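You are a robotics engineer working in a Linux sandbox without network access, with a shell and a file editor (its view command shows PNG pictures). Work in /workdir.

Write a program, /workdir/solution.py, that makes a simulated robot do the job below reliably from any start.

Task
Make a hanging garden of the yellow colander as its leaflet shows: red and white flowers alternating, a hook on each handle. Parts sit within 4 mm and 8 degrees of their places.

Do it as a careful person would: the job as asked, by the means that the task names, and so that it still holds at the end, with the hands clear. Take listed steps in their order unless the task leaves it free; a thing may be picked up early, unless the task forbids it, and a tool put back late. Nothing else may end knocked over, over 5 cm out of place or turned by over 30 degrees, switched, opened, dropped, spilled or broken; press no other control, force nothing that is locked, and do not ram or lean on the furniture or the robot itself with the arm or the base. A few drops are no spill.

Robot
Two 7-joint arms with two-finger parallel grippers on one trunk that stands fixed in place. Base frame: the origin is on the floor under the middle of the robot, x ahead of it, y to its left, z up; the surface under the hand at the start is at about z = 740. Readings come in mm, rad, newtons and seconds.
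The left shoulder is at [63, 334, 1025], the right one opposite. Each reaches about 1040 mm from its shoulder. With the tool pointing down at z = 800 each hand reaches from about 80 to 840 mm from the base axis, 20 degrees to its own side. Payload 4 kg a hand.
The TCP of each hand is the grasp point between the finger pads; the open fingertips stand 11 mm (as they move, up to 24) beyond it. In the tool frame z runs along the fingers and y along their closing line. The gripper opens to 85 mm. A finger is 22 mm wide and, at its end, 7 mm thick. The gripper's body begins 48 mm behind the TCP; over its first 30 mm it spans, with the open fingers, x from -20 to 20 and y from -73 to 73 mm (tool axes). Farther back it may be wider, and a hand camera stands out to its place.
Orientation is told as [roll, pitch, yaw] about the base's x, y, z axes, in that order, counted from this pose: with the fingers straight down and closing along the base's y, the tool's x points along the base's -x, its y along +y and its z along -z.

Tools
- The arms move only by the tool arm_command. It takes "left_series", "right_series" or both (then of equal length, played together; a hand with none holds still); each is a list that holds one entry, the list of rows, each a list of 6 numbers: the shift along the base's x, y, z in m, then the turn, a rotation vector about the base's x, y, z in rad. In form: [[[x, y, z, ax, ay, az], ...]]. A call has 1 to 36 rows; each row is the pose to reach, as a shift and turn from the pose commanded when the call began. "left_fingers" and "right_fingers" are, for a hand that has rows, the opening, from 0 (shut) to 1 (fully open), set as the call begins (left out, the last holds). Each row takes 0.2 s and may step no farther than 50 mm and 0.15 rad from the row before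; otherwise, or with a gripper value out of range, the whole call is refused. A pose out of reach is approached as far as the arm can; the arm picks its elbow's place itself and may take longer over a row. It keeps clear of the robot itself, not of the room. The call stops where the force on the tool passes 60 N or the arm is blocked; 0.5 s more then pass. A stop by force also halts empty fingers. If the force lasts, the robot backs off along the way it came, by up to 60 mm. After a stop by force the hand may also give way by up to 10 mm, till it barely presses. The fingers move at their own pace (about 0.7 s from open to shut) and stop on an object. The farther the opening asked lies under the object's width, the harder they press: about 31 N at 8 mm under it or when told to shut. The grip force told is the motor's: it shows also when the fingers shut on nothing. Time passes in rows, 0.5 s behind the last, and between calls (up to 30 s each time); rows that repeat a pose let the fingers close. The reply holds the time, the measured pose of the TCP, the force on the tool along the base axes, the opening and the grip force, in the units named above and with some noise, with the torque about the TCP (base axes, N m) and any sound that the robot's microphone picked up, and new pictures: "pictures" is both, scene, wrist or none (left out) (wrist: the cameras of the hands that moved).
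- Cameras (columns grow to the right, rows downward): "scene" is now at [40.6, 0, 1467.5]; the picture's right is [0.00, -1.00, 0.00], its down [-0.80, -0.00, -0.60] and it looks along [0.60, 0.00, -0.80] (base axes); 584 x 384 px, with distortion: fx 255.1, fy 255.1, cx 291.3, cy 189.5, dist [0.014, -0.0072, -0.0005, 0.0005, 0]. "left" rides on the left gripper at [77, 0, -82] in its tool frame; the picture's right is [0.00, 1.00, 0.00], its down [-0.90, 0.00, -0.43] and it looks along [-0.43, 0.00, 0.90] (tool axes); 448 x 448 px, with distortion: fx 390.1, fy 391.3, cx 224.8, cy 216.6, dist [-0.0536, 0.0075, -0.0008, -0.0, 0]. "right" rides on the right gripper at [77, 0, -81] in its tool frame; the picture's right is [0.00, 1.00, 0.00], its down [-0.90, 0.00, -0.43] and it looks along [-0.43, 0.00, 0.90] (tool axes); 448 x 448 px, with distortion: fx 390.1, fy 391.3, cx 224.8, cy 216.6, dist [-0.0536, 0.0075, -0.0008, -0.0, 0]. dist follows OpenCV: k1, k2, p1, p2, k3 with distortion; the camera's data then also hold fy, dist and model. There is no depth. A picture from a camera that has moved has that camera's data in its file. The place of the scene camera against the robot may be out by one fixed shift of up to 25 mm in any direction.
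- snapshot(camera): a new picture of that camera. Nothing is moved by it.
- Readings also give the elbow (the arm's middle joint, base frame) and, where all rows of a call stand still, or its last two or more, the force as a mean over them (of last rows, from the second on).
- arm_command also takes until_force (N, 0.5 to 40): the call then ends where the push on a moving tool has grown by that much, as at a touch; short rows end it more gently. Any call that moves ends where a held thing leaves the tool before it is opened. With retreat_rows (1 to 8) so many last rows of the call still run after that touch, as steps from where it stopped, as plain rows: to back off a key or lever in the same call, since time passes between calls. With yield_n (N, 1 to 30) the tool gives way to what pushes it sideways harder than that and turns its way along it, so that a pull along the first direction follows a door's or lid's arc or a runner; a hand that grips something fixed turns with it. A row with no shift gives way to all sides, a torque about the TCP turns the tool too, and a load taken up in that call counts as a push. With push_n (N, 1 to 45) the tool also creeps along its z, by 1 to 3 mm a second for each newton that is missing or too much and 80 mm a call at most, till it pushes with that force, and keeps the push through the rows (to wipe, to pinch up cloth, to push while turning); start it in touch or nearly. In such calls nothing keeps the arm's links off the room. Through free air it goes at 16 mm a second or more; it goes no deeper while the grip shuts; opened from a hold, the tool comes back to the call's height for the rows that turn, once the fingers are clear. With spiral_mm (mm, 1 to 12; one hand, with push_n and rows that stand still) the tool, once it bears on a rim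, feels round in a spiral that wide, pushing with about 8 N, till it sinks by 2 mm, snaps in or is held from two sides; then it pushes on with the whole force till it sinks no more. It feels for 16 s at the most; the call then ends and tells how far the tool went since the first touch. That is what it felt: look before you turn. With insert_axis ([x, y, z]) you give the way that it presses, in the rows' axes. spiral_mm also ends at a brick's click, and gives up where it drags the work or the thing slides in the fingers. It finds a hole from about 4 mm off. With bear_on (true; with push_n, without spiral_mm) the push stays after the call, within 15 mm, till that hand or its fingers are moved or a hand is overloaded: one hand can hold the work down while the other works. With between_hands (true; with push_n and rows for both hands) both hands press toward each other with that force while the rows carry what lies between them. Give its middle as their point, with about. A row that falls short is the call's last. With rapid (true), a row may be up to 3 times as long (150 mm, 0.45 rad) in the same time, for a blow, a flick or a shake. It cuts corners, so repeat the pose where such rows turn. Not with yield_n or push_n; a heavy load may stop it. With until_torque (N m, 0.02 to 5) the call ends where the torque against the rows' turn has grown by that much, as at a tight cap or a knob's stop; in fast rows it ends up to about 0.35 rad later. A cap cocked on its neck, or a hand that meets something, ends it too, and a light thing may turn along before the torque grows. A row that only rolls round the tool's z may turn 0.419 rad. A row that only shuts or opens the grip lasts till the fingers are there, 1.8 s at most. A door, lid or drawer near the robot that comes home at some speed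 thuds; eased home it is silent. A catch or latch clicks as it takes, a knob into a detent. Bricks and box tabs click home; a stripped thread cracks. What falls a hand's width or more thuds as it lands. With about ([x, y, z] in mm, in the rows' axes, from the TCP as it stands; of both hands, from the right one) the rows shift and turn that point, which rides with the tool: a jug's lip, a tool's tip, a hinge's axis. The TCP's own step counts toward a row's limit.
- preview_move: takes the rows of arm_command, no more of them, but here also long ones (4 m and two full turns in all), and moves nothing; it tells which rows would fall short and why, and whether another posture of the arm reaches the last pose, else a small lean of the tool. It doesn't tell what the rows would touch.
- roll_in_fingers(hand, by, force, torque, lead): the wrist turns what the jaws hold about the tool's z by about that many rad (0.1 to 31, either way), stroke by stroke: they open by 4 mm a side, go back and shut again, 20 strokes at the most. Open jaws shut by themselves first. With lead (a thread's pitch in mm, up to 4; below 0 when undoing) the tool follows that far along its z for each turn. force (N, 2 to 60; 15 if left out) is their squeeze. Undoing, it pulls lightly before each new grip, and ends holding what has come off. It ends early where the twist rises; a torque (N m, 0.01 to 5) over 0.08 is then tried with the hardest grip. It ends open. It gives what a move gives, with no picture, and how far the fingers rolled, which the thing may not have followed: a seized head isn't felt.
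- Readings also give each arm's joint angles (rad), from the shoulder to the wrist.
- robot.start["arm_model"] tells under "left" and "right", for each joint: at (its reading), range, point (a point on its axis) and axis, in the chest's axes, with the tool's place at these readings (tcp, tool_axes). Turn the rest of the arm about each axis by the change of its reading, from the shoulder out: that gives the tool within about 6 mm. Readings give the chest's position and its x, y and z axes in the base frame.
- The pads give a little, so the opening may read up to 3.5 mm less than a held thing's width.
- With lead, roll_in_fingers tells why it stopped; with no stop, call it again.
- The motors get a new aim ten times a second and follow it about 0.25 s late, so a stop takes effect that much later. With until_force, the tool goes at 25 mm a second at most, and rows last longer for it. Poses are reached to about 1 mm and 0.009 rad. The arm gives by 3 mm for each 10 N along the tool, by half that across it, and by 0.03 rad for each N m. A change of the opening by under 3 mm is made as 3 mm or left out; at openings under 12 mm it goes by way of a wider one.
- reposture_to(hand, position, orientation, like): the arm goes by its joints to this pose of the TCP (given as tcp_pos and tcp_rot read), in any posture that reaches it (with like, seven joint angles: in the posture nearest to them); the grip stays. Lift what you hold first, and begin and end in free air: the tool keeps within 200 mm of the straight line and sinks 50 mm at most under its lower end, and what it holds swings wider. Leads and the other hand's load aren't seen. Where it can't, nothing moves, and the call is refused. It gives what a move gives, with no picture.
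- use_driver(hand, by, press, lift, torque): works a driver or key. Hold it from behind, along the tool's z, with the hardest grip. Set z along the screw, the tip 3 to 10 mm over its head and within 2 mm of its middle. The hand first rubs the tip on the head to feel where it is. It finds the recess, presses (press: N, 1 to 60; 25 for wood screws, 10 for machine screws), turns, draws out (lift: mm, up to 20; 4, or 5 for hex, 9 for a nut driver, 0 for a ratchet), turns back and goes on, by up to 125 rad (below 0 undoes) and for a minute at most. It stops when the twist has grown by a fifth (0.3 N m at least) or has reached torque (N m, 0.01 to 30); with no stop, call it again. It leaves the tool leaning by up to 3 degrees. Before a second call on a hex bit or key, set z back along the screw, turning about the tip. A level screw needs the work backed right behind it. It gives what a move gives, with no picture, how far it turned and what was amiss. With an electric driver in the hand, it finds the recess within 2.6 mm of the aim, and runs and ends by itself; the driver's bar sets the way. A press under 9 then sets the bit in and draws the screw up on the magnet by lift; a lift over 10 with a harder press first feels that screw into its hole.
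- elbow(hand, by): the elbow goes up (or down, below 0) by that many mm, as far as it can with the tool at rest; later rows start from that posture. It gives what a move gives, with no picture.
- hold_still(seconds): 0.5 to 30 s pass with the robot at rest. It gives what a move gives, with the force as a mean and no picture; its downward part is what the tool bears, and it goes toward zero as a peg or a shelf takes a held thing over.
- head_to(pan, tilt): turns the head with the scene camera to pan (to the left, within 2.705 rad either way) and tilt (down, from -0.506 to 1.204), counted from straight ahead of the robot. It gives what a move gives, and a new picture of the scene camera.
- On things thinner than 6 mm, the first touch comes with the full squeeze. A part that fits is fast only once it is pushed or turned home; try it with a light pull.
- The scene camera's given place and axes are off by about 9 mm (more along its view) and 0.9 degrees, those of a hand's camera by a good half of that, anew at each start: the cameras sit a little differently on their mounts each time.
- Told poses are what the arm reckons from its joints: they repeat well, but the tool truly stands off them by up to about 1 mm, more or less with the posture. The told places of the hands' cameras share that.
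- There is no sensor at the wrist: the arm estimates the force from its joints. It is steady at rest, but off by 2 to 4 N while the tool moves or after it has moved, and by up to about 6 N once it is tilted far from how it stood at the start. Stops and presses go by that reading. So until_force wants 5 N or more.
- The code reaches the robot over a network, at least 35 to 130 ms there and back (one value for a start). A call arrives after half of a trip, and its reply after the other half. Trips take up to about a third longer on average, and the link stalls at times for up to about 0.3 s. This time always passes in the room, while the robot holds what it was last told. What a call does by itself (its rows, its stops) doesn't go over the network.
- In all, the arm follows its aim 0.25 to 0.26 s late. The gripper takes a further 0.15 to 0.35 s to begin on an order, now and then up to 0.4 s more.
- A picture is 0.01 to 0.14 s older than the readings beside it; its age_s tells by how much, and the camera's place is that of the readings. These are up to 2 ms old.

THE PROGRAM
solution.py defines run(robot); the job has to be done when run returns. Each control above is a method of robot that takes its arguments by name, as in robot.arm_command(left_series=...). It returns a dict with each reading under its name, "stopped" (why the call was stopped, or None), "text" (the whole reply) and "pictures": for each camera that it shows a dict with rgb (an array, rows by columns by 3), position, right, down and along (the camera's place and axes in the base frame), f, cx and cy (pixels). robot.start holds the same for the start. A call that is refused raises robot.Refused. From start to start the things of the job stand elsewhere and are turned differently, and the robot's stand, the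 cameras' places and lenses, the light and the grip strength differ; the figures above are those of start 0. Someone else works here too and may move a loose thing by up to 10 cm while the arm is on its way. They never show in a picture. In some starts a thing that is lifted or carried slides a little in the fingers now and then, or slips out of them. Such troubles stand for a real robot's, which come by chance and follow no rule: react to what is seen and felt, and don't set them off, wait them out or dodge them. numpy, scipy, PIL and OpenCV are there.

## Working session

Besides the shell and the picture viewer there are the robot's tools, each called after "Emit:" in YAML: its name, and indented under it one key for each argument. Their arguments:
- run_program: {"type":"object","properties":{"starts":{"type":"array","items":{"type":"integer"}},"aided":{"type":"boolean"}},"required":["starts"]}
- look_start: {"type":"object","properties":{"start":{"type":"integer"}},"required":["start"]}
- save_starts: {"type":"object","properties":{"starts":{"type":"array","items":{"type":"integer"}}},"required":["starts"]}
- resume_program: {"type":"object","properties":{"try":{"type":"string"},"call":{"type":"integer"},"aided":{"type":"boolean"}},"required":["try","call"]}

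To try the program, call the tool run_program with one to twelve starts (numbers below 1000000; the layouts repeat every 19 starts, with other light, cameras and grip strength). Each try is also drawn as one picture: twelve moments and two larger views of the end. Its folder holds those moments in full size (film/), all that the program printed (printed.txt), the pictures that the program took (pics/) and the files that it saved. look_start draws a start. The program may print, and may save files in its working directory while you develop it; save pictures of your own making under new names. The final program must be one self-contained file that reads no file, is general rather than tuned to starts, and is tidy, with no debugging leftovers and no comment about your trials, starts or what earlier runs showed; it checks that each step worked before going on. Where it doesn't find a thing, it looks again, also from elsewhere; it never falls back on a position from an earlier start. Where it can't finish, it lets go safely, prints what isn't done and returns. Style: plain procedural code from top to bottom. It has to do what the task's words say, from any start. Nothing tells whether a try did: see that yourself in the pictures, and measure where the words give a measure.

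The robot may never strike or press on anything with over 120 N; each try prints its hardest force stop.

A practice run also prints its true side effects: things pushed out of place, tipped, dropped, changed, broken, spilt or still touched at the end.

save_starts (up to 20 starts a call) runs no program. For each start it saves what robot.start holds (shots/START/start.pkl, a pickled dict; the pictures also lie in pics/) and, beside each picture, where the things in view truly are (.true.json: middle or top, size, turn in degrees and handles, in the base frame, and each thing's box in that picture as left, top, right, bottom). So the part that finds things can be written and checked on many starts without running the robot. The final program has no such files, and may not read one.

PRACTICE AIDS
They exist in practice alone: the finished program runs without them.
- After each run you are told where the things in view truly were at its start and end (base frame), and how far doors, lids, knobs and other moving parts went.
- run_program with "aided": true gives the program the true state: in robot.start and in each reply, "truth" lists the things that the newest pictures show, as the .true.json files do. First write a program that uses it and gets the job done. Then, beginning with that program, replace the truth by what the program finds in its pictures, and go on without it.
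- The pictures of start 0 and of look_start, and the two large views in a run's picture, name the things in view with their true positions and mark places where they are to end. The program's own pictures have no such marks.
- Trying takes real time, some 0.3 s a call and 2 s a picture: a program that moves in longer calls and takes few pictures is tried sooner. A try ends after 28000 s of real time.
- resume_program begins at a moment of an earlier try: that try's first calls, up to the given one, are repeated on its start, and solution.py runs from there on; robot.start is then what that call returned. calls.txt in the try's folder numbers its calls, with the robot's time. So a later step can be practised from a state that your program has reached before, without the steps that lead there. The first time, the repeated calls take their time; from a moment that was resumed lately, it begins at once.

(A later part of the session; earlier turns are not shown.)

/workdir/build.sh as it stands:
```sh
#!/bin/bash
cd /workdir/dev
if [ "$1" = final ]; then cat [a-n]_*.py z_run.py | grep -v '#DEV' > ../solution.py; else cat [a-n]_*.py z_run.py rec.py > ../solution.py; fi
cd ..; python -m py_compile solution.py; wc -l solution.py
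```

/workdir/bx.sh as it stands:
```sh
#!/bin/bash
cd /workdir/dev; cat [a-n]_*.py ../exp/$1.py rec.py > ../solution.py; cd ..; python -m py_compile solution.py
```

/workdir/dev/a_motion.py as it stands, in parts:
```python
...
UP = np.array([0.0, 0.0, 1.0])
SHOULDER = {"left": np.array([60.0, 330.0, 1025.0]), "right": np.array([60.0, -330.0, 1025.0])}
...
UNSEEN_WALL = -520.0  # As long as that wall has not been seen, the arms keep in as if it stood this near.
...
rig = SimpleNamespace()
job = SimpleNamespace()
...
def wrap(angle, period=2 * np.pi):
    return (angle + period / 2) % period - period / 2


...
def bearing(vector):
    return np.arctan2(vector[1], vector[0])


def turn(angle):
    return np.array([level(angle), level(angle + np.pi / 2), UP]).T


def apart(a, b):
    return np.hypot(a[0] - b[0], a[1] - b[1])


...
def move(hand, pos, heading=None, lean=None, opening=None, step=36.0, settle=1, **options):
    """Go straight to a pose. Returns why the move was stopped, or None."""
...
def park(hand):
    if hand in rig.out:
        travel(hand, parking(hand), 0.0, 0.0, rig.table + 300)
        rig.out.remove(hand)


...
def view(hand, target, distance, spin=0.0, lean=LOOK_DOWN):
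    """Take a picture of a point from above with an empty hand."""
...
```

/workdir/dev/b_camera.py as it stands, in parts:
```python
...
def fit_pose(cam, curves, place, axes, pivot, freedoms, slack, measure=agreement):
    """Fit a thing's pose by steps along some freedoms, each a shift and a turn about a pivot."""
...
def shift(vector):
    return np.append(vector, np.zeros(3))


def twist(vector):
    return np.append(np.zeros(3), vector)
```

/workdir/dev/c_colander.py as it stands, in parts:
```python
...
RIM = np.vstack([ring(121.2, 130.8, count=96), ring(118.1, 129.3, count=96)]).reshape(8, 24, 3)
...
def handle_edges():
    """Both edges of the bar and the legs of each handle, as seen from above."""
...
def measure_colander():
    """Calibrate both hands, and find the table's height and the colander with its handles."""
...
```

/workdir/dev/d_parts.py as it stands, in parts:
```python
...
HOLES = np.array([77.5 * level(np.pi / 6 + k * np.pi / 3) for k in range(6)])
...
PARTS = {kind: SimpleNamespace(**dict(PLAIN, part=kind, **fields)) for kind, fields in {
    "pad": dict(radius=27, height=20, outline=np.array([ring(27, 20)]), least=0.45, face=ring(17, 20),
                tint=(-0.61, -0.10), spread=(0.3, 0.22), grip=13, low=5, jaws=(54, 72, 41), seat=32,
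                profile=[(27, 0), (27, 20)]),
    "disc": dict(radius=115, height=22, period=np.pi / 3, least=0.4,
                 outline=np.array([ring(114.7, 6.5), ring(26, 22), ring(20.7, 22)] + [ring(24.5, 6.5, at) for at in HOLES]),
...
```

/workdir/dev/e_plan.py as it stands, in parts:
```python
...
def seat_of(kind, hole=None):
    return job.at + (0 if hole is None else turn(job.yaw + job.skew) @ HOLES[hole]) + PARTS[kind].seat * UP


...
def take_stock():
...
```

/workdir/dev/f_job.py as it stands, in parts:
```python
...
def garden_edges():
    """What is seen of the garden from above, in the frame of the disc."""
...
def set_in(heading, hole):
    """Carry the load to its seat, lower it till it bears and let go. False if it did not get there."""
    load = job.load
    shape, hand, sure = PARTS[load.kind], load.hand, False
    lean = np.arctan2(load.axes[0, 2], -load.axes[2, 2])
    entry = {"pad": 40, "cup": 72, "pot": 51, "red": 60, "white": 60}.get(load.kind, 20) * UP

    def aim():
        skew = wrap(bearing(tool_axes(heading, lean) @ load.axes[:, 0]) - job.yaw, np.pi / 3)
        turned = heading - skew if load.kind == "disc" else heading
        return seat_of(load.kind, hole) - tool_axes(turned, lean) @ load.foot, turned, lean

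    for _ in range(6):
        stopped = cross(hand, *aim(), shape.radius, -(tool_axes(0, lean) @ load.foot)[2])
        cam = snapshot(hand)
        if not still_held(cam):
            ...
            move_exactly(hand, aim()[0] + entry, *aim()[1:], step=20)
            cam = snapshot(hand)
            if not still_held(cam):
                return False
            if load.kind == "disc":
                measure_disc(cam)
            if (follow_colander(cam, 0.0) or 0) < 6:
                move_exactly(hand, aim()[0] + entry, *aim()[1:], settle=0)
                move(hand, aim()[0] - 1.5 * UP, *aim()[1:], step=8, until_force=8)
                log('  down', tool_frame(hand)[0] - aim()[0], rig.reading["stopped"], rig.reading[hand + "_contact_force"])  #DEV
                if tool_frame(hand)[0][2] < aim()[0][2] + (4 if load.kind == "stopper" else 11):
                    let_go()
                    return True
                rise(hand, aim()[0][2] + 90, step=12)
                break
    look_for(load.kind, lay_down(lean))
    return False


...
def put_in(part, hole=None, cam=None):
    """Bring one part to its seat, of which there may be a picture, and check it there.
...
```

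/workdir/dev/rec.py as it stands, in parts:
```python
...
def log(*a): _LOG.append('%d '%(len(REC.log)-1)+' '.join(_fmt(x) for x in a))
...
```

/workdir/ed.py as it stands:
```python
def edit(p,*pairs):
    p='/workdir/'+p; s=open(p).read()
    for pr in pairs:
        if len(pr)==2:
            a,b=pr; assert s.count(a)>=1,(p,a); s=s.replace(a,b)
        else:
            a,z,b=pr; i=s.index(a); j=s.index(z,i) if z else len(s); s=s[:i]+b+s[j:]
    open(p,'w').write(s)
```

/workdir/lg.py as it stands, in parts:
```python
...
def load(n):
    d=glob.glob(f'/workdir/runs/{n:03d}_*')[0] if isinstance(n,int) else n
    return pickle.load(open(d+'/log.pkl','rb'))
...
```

```bash
cd /workdir && grep -n "1.5 \* UP, \*aim" -B6 -A10 dev/f_job.py | cut -c1-170; python - <<'EOF'
from ed import edit
edit('dev/f_job.py',
('''    entry = {"pad": 40, "cup": 72, "pot": 51, "red": 60, "white": 60}.get(load.kind, 20) * UP
''','''    entry = {"pad": 40, "cup": 72, "pot": 51, "red": 60, "white": 60}.get(load.kind, 20) * UP
    lowest, leeway = {"pot": (7, 16), "stopper": (-1.5, 4)}.get(load.kind, (-1.5, 11))
'''),
("move(hand, aim()[0] - 1.5 * UP, *aim()[1:], step=8, until_force=8)","move(hand, aim()[0] + lowest * UP, *aim()[1:], step=8, until_force=8)"),
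('''aim()[0][2] + (4 if load.kind == "stopper" else 11):''','''aim()[0][2] + leeway:'''),
('''    """Carry the load to its seat, lower it till it bears and let go. False if it did not get there."""
''','''    """Carry the load to its seat, lower it till it bears and let go. False if it did not get there.

    A pot slides the last few mm down its taper by itself, since in the fingers it would shove the disc aside.
    """
'''))
EOF
cat > exp/e8.py <<'EOF'

def gauge(tag):
    hand=min(rig.out); keep=(job.at,job.yaw)
    cam=view(hand, job.at+130*UP, 370, 0.0)
    XY=[shift((0.8,0,0)),shift((0,0.8,0))]
    p,a,s=fit_pose(cam,np.vstack([RIM,handle_edges()]),job.at,turn(job.yaw),job.at,XY+[shift(1.0*UP),twist(0.008*UP)],1.0)
    q,b,t=fit_pose(cam,garden_edges()[4:-2],p,turn(job.yaw+job.skew),p,XY+[twist(0.008*UP)],1.0)
    pots=[]
    for kind,h in job.done:
        if kind=='pot':
            seat=p+a@HOLES[h]+90*UP
            pots.append(round(float(apart(fit_pose(cam,PARTS['pot'].outline,seat,np.eye(3),seat,XY,1.0)[0],seat)),1))
    log('G',tag,'disc-rim',(q-p)[:2],np.degrees(wrap(bearing(b[:,0])-bearing(a[:,0]))),'aim-rim',(job.at-p)[:2],np.degrees(wrap(job.yaw+job.skew-bearing(a[:,0]))),s,t,pots)

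def run(robot):
    rig.robot, rig.reading, rig.out = robot, robot.start, {"left", "right"}
    rig.table, rig.wall = 740.0, UNSEEN_WALL
    rig.ranges = {hand: np.array(robot.start["arm_model"][hand]["range"]) for hand in SHOULDER}
    rig.mount = {hand: np.zeros(6) for hand in SHOULDER}
    rig.grey = {hand: np.zeros(2) for hand in SHOULDER}
    job.loose, job.done, job.hung, job.failures, job.swept = [], [], [], [], []
    job.skew, job.load, job.block = 0.0, None, None
    measure_colander(); take_stock()
    holes = sorted(range(6), key=lambda hole: -apart(seat_of("pot", hole), SHOULDER["right"]))
    for kind in ("pad", "disc", "cup"): put_in(kind)
    gauge('cup')
    for hole in holes:
        put_in("pot", hole); gauge(hole)
    park("left"); park("right")
EOF
./bx.sh e8
```

```text
278-            if not still_held(cam):
279-                return False
280-            if load.kind == "disc":
281-                measure_disc(cam)
282-            if (follow_colander(cam, 0.0) or 0) < 6:
283-                move_exactly(hand, aim()[0] + entry, *aim()[1:], settle=0)
284:                move(hand, aim()[0] - 1.5 * UP, *aim()[1:], step=8, until_force=8)
285-                log('  down', tool_frame(hand)[0] - aim()[0], rig.reading["stopped"], rig.reading[hand + "_contact_force"])  #DEV
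286-                if tool_frame(hand)[0][2] < aim()[0][2] + (4 if load.kind == "stopper" else 11):
287-                    let_go()
288-                    return True
289-                rise(hand, aim()[0][2] + 90, step=12)
290-                break
291-    look_for(load.kind, lay_down(lean))
292-    return False
293-
294-
```

Emit:
run_program:
  starts: [120,123,124,119]
  aided: true

```text
start 120: the program ran to its end; ended at 544 s after 342 calls; force stops 0; side effects: none; picture: runs/065_start120/film.png
truly, at the start (base frame, mm): yellow colander middle [481.0, 99.0, 805.0], turned 115.0 degrees; blue cup stopper middle [704.0, 38.0, 756.0], turned -156.0 degrees; cork pot disc middle [506.0, 450.0, 751.0], turned 100.0 degrees; clay watering cup middle [737.0, 135.0, 780.0], turned 52.0 degrees; round drain pad middle [713.0, 297.0, 750.0], turned 51.0 degrees; white flower plug middle [756.0, -451.0, 788.0], turned -115.0 degrees; red flower plug middle [391.0, -166.0, 788.0], turned 17.0 degrees; little clay pot middle [511.0, -139.0, 767.0], turned -18.0 degrees; white flower plug middle [440.0, -363.0, 788.0], turned 13.0 degrees; little clay pot middle [680.0, -137.0, 767.0], turned -63.0 degrees; red flower plug middle [551.0, -430.0, 788.0], turned 172.0 degrees; little clay pot middle [484.0, -281.0, 767.0], turned 154.0 degrees; large steel hook middle [733.0, -232.0, 770.0], turned -80.0 degrees; little clay pot middle [822.0, -234.0, 767.0], turned 90.0 degrees; red flower plug middle [744.0, -47.0, 788.0], turned -8.0 degrees; little clay pot middle [629.0, -357.0, 767.0], turned 82.0 degrees
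truly, at the end (base frame, mm): yellow colander middle [481.0, 99.0, 805.0], turned 115.0 degrees; blue cup stopper middle [704.0, 38.0, 756.0], turned -156.0 degrees; cork pot disc middle [481.0, 98.0, 875.0], turned 54.0 degrees; clay watering cup middle [481.0, 98.0, 864.0], turned 42.0 degrees; white flower plug middle [756.0, -451.0, 788.0], turned -115.0 degrees; red flower plug middle [391.0, -166.0, 788.0], turned 17.0 degrees; little clay pot middle [543.0, 53.0, 857.0], turned 85.0 degrees; white flower plug middle [440.0, -363.0, 788.0], turned 13.0 degrees; little clay pot middle [551.0, 130.0, 857.0], turned -15.0 degrees; red flower plug middle [551.0, -430.0, 788.0], turned 172.0 degrees; little clay pot middle [418.0, 142.0, 857.0], turned 115.0 degrees; little clay pot middle [488.0, 175.0, 857.0], turned 179.0 degrees; red flower plug middle [744.0, -47.0, 788.0], turned -8.0 degrees; little clay pot middle [474.0, 20.0, 857.0], turned -145.0 degrees; little clay pot middle [411.0, 65.0, 857.0], turned -15.0 degrees; white flower plug middle [596.0, -286.0, 788.0], turned 92.0 degrees

start 123: the program ran to its end; ended at 595 s after 362 calls; force stops 0; side effects: none; picture: runs/065_start123/film.png
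truly, at the start (base frame, mm): yellow colander middle [510.0, -134.0, 805.0], turned 165.0 degrees; blue cup stopper middle [884.0, 152.0, 756.0], turned 153.0 degrees; cork pot disc middle [478.0, 232.0, 751.0], turned -65.0 degrees; clay watering cup middle [828.0, 326.0, 780.0], turned -173.0 degrees; round drain pad middle [707.0, 273.0, 750.0], turned -86.0 degrees; white flower plug middle [694.0, -576.0, 788.0], turned -95.0 degrees; red flower plug middle [497.0, -471.0, 788.0], turned -44.0 degrees; little clay pot middle [837.0, -508.0, 767.0], turned -78.0 degrees; white flower plug middle [592.0, -560.0, 788.0], turned -80.0 degrees; little clay pot middle [639.0, -341.0, 767.0], turned 96.0 degrees; red flower plug middle [416.0, -600.0, 788.0], turned -135.0 degrees; little clay pot middle [387.0, -356.0, 767.0], turned 15.0 degrees; large steel hook middle [734.0, -361.0, 770.0], turned -94.0 degrees; little clay pot middle [726.0, -685.0, 767.0], turned -120.0 degrees; red flower plug middle [689.0, -503.0, 788.0], turned -87.0 degrees; little clay pot middle [607.0, -433.0, 767.0], turned 42.0 degrees
truly, at the end (base frame, mm): yellow colander middle [510.0, -134.0, 805.0], turned 165.0 degrees; blue cup stopper middle [884.0, 152.0, 756.0], turned 153.0 degrees; cork pot disc middle [510.0, -135.0, 875.0], turned -75.0 degrees; clay watering cup middle [510.0, -135.0, 864.0], turned 137.0 degrees; white flower plug middle [694.0, -576.0, 788.0], turned -95.0 degrees; red flower plug middle [497.0, -471.0, 788.0], turned -44.0 degrees; little clay pot middle [436.0, -156.0, 857.0], turned -10.0 degrees; white flower plug middle [592.0, -560.0, 788.0], turned -80.0 degrees; little clay pot middle [491.0, -211.0, 857.0], turned 168.0 degrees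; red flower plug middle [416.0, -600.0, 788.0], turned -135.0 degrees; little clay pot middle [456.0, -82.0, 857.0], turned -15.0 degrees; little clay pot middle [530.0, -60.0, 857.0], turned -1.0 degrees; red flower plug middle [689.0, -503.0, 788.0], turned -87.0 degrees; little clay pot middle [585.0, -114.0, 857.0], turned 71.0 degrees; little clay pot middle [565.0, -190.0, 857.0], turned 107.0 degrees; white flower plug middle [809.0, -587.0, 788.0], turned 98.0 degrees

start 124: the program ran to its end; ended at 604 s after 372 calls; force stops 0; side effects: none; picture: runs/065_start124/film.png
truly, at the start (base frame, mm): yellow colander middle [525.0, -61.0, 805.0], turned -180.0 degrees; blue cup stopper middle [462.0, 189.0, 756.0], turned -86.0 degrees; cork pot disc middle [811.0, 294.0, 751.0], turned 81.0 degrees; clay watering cup middle [558.0, 404.0, 780.0], turned -52.0 degrees; round drain pad middle [729.0, 50.0, 750.0], turned -70.0 degrees; white flower plug middle [665.0, -608.0, 788.0], turned 140.0 degrees; red flower plug middle [481.0, -244.0, 788.0], turned 99.0 degrees; little clay pot middle [516.0, -629.0, 767.0], turned 93.0 degrees; white flower plug middle [331.0, -315.0, 788.0], turned 147.0 degrees; little clay pot middle [591.0, -236.0, 767.0], turned -113.0 degrees; red flower plug middle [631.0, -400.0, 788.0], turned -105.0 degrees; little clay pot middle [461.0, -510.0, 767.0], turned 141.0 degrees; large steel hook middle [734.0, -283.0, 770.0], turned -103.0 degrees; little clay pot middle [545.0, -374.0, 767.0], turned 66.0 degrees; red flower plug middle [758.0, -542.0, 788.0], turned -103.0 degrees; little clay pot middle [754.0, -626.0, 767.0], turned 1.0 degrees
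truly, at the end (base frame, mm): yellow colander middle [525.0, -61.0, 805.0], turned -180.0 degrees; blue cup stopper middle [462.0, 189.0, 756.0], turned -86.0 degrees; cork pot disc middle [526.0, -61.0, 875.0], turned 60.0 degrees; clay watering cup middle [526.0, -63.0, 864.0], turned -151.0 degrees; white flower plug middle [665.0, -608.0, 788.0], turned 140.0 degrees; red flower plug middle [481.0, -244.0, 788.0], turned 99.0 degrees; little clay pot middle [593.0, -100.0, 857.0], turned 73.0 degrees; white flower plug middle [331.0, -315.0, 788.0], turned 147.0 degrees; little clay pot middle [461.0, -24.0, 857.0], turned 136.0 degrees; red flower plug middle [631.0, -400.0, 788.0], turned -105.0 degrees; little clay pot middle [527.0, -139.0, 857.0], turned -119.0 degrees; little clay pot middle [525.0, 15.0, 857.0], turned -176.0 degrees; red flower plug middle [544.0, -500.0, 788.0], turned -102.0 degrees; little clay pot middle [460.0, -101.0, 857.0], turned 51.0 degrees; little clay pot middle [593.0, -23.0, 857.0], turned -40.0 degrees; white flower plug middle [842.0, -545.0, 788.0], turned 128.0 degrees

start 119: the program ran to its end; ended at 567 s after 346 calls; force stops 0; side effects: none; picture: runs/065_start119/film.png
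truly, at the start (base frame, mm): yellow colander middle [421.0, -19.0, 805.0], turned -3.0 degrees; blue cup stopper middle [681.0, 296.0, 756.0], turned -110.0 degrees; cork pot disc middle [504.0, 354.0, 751.0], turned 5.0 degrees; clay watering cup middle [624.0, 157.0, 780.0], turned 135.0 degrees; round drain pad middle [865.0, 215.0, 750.0], turned 43.0 degrees; white flower plug middle [647.0, -284.0, 788.0], turned -68.0 degrees; red flower plug middle [601.0, -386.0, 788.0], turned -35.0 degrees; little clay pot middle [519.0, -333.0, 767.0], turned -79.0 degrees; white flower plug middle [489.0, -438.0, 788.0], turned 178.0 degrees; little clay pot middle [913.0, -345.0, 767.0], turned 95.0 degrees; red flower plug middle [666.0, -494.0, 788.0], turned 70.0 degrees; little clay pot middle [601.0, -201.0, 767.0], turned -111.0 degrees; large steel hook middle [756.0, -259.0, 770.0], turned -86.0 degrees; little clay pot middle [747.0, -144.0, 767.0], turned -108.0 degrees; red flower plug middle [779.0, -477.0, 788.0], turned -54.0 degrees; little clay pot middle [420.0, -264.0, 767.0], turned -166.0 degrees
truly, at the end (base frame, mm): yellow colander middle [421.0, -19.0, 805.0], turned -3.0 degrees; blue cup stopper middle [681.0, 296.0, 756.0], turned -110.0 degrees; cork pot disc middle [421.0, -19.0, 875.0], turned -63.0 degrees; clay watering cup middle [421.0, -19.0, 864.0], turned 114.0 degrees; white flower plug middle [647.0, -284.0, 788.0], turned -68.0 degrees; red flower plug middle [601.0, -386.0, 788.0], turned -35.0 degrees; little clay pot middle [418.0, -95.0, 857.0], turned -28.0 degrees; white flower plug middle [489.0, -438.0, 788.0], turned 178.0 degrees; little clay pot middle [353.0, -54.0, 857.0], turned 157.0 degrees; red flower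 plug middle [666.0, -494.0, 788.0], turned 70.0 degrees; little clay pot middle [356.0, 23.0, 857.0], turned -128.0 degrees; large steel hook middle [756.0, -259.0, 770.0], turned -86.0 degrees; little clay pot middle [425.0, 60.0, 857.0], turned -156.0 degrees; red flower plug middle [779.0, -477.0, 788.0], turned -54.0 degrees; little clay pot middle [485.0, -59.0, 857.0], turned 132.0 degrees; little clay pot middle [489.0, 17.0, 857.0], turned 95.0 degrees
```

```bash
cd /workdir && cp final_064.py solution.py; for s in 120 123 124 119; do echo $s; grep -E " G |  down" runs/065_start$s/log.txt | cut -c1-150 | grep " G "; done
```

```text
120
162 G cup disc-rim [0.3 -0.2] -0.08 aim-rim [-0.5 0.6] -0.12 0.57 0.64 ()
189 G 4 disc-rim [-0.2 -0.5] -0.35 aim-rim [-0.8 -0.1] -0.35 0.62 0.63 (1.30)
220 G 5 disc-rim [-0.5 -0.5] -0.00 aim-rim [-0.8 -0.6] -0.23 0.51 0.57 (1.30, 1.00)
247 G 3 disc-rim [-0.9 -0.5] -0.29 aim-rim [-0.8 -0.6] -0.40 0.50 0.57 (1.30, 0.90, 1.80)
278 G 0 disc-rim [-1.0 -0.6] -0.08 aim-rim [-0.6 -0.9] -0.08 0.51 0.52 (1.50, 1.30, 1.70, 1.50)
308 G 2 disc-rim [-0.6 -0.7] -0.24 aim-rim [-0.3 -0.3] -0.39 0.51 0.54 (1.30, 0.80, 1.70, 0.80, 1.40)
340 G 1 disc-rim [-0.4 -0.9] 0.04 aim-rim [0.6 -0.4] -0.14 0.51 0.55 (1.00, 0.90, 1.50, 1.40, 1.40, 1.30)
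123
188 G cup disc-rim [-1.1 -0.9] 0.39 aim-rim [-0.8 0.2] 0.22 0.51 0.62 ()
221 G 3 disc-rim [-1.0 -0.7] 0.33 aim-rim [-1.2 -1.3] -0.13 0.53 0.55 (0.40)
251 G 4 disc-rim [-0.6 0.5] 0.61 aim-rim [-0.5 -0.8] 0.55 0.53 0.59 (1.60, 1.50)
278 G 2 disc-rim [-0.2 -1.3] 0.29 aim-rim [-1.1 -0.9] 0.12 0.55 0.57 (0.70, 1.00, 1.90)
304 G 5 disc-rim [-0.1 -1.5] 0.44 aim-rim [-0.4 -0.6] 0.36 0.54 0.54 (0.40, 0.90, 1.80, 3.10)
331 G 1 disc-rim [-0.1 -2.2] 0.72 aim-rim [-0.2 -0.1] 0.57 0.53 0.56 (0.80, 1.10, 2.20, 3.40, 2.90)
360 G 0 disc-rim [-0.1 -1.7] 0.68 aim-rim [0.0 0.0] 0.72 0.54 0.56 (0.60, 1.10, 1.90, 3.10, 2.50, 2.30)
124
171 G cup disc-rim [0.4 0.4] 0.16 aim-rim [-0.2 0.5] 0.23 0.54 0.72 ()
205 G 0 disc-rim [0.6 0.4] 0.09 aim-rim [-0.6 0.5] 0.23 0.59 0.69 (1.10)
233 G 5 disc-rim [0.8 0.3] 0.02 aim-rim [-0.5 0.6] 0.17 0.58 0.67 (0.90, 1.10)
262 G 1 disc-rim [0.7 0.1] 0.04 aim-rim [-0.6 -0.1] 0.14 0.58 0.62 (1.00, 0.80, 1.40)
291 G 4 disc-rim [0.9 -0.2] 0.63 aim-rim [-0.2 0.5] 0.29 0.57 0.65 (1.30, 1.40, 0.90, 1.80)
317 G 2 disc-rim [1.1 -0.3] 0.62 aim-rim [0.5 -0.2] 0.29 0.60 0.61 (1.30, 1.50, 0.90, 1.90, 2.40)
370 G 3 disc-rim [1.1 -0.4] 0.41 aim-rim [0.6 -0.1] 0.31 0.60 0.62 (1.00, 1.00, 1.00, 1.60, 2.60, 1.80)
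119
166 G cup disc-rim [0.4 0.1] 0.54 aim-rim [-0.3 0.3] 0.54 0.61 0.71 ()
195 G 3 disc-rim [0.2 0.2] 0.63 aim-rim [-0.4 0.6] 0.53 0.63 0.71 (1.30)
223 G 4 disc-rim [0.1 0.5] 0.67 aim-rim [-0.3 0.1] 0.57 0.66 0.66 (1.50, 1.50)
252 G 2 disc-rim [0.0 0.7] 0.66 aim-rim [-0.6 0.8] 0.52 0.56 0.65 (1.20, 1.30, 2.30)
284 G 5 disc-rim [-0.1 0.5] 0.54 aim-rim [0.5 -0.3] 0.48 0.57 0.66 (1.20, 1.30, 2.10, 0.50)
312 G 1 disc-rim [-0.1 0.5] 0.77 aim-rim [0.1 0.2] 0.71 0.57 0.67 (1.30, 1.30, 2.30, 0.90, 1.20)
344 G 0 disc-rim [0.0 0.9] 0.77 aim-rim [0.3 0.7] 0.70 0.58 0.69 (1.30, 1.70, 2.40, 0.60, 1.20, 1.00)
```

```bash
cd /workdir && ./build.sh final && python lint.py 125; grep -c DEV solution.py; diff final_064.py solution.py; cp solution.py final_066.py; rm -rf dev_bak_066; cp -r dev dev_bak_066
```

```text
1902 solution.py
long []
0
1294c1294,1297
<     """Carry the load to its seat, lower it till it bears and let go. False if it did not get there."""
---
>     """Carry the load to its seat, lower it till it bears and let go. False if it did not get there.
> 
>     A pot slides the last few mm down its taper by itself, since in the fingers it would shove the disc aside.
>     """
1298a1302
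>     lowest, leeway = {"pot": (7, 16), "stopper": (-1.5, 4)}.get(load.kind, (-1.5, 11))
1323,1324c1327,1328
<                 move(hand, aim()[0] - 1.5 * UP, *aim()[1:], step=8, until_force=8)
<                 if tool_frame(hand)[0][2] < aim()[0][2] + (4 if load.kind == "stopper" else 11):
---
>                 move(hand, aim()[0] + lowest * UP, *aim()[1:], step=8, until_force=8)
>                 if tool_frame(hand)[0][2] < aim()[0][2] + leeway:
```

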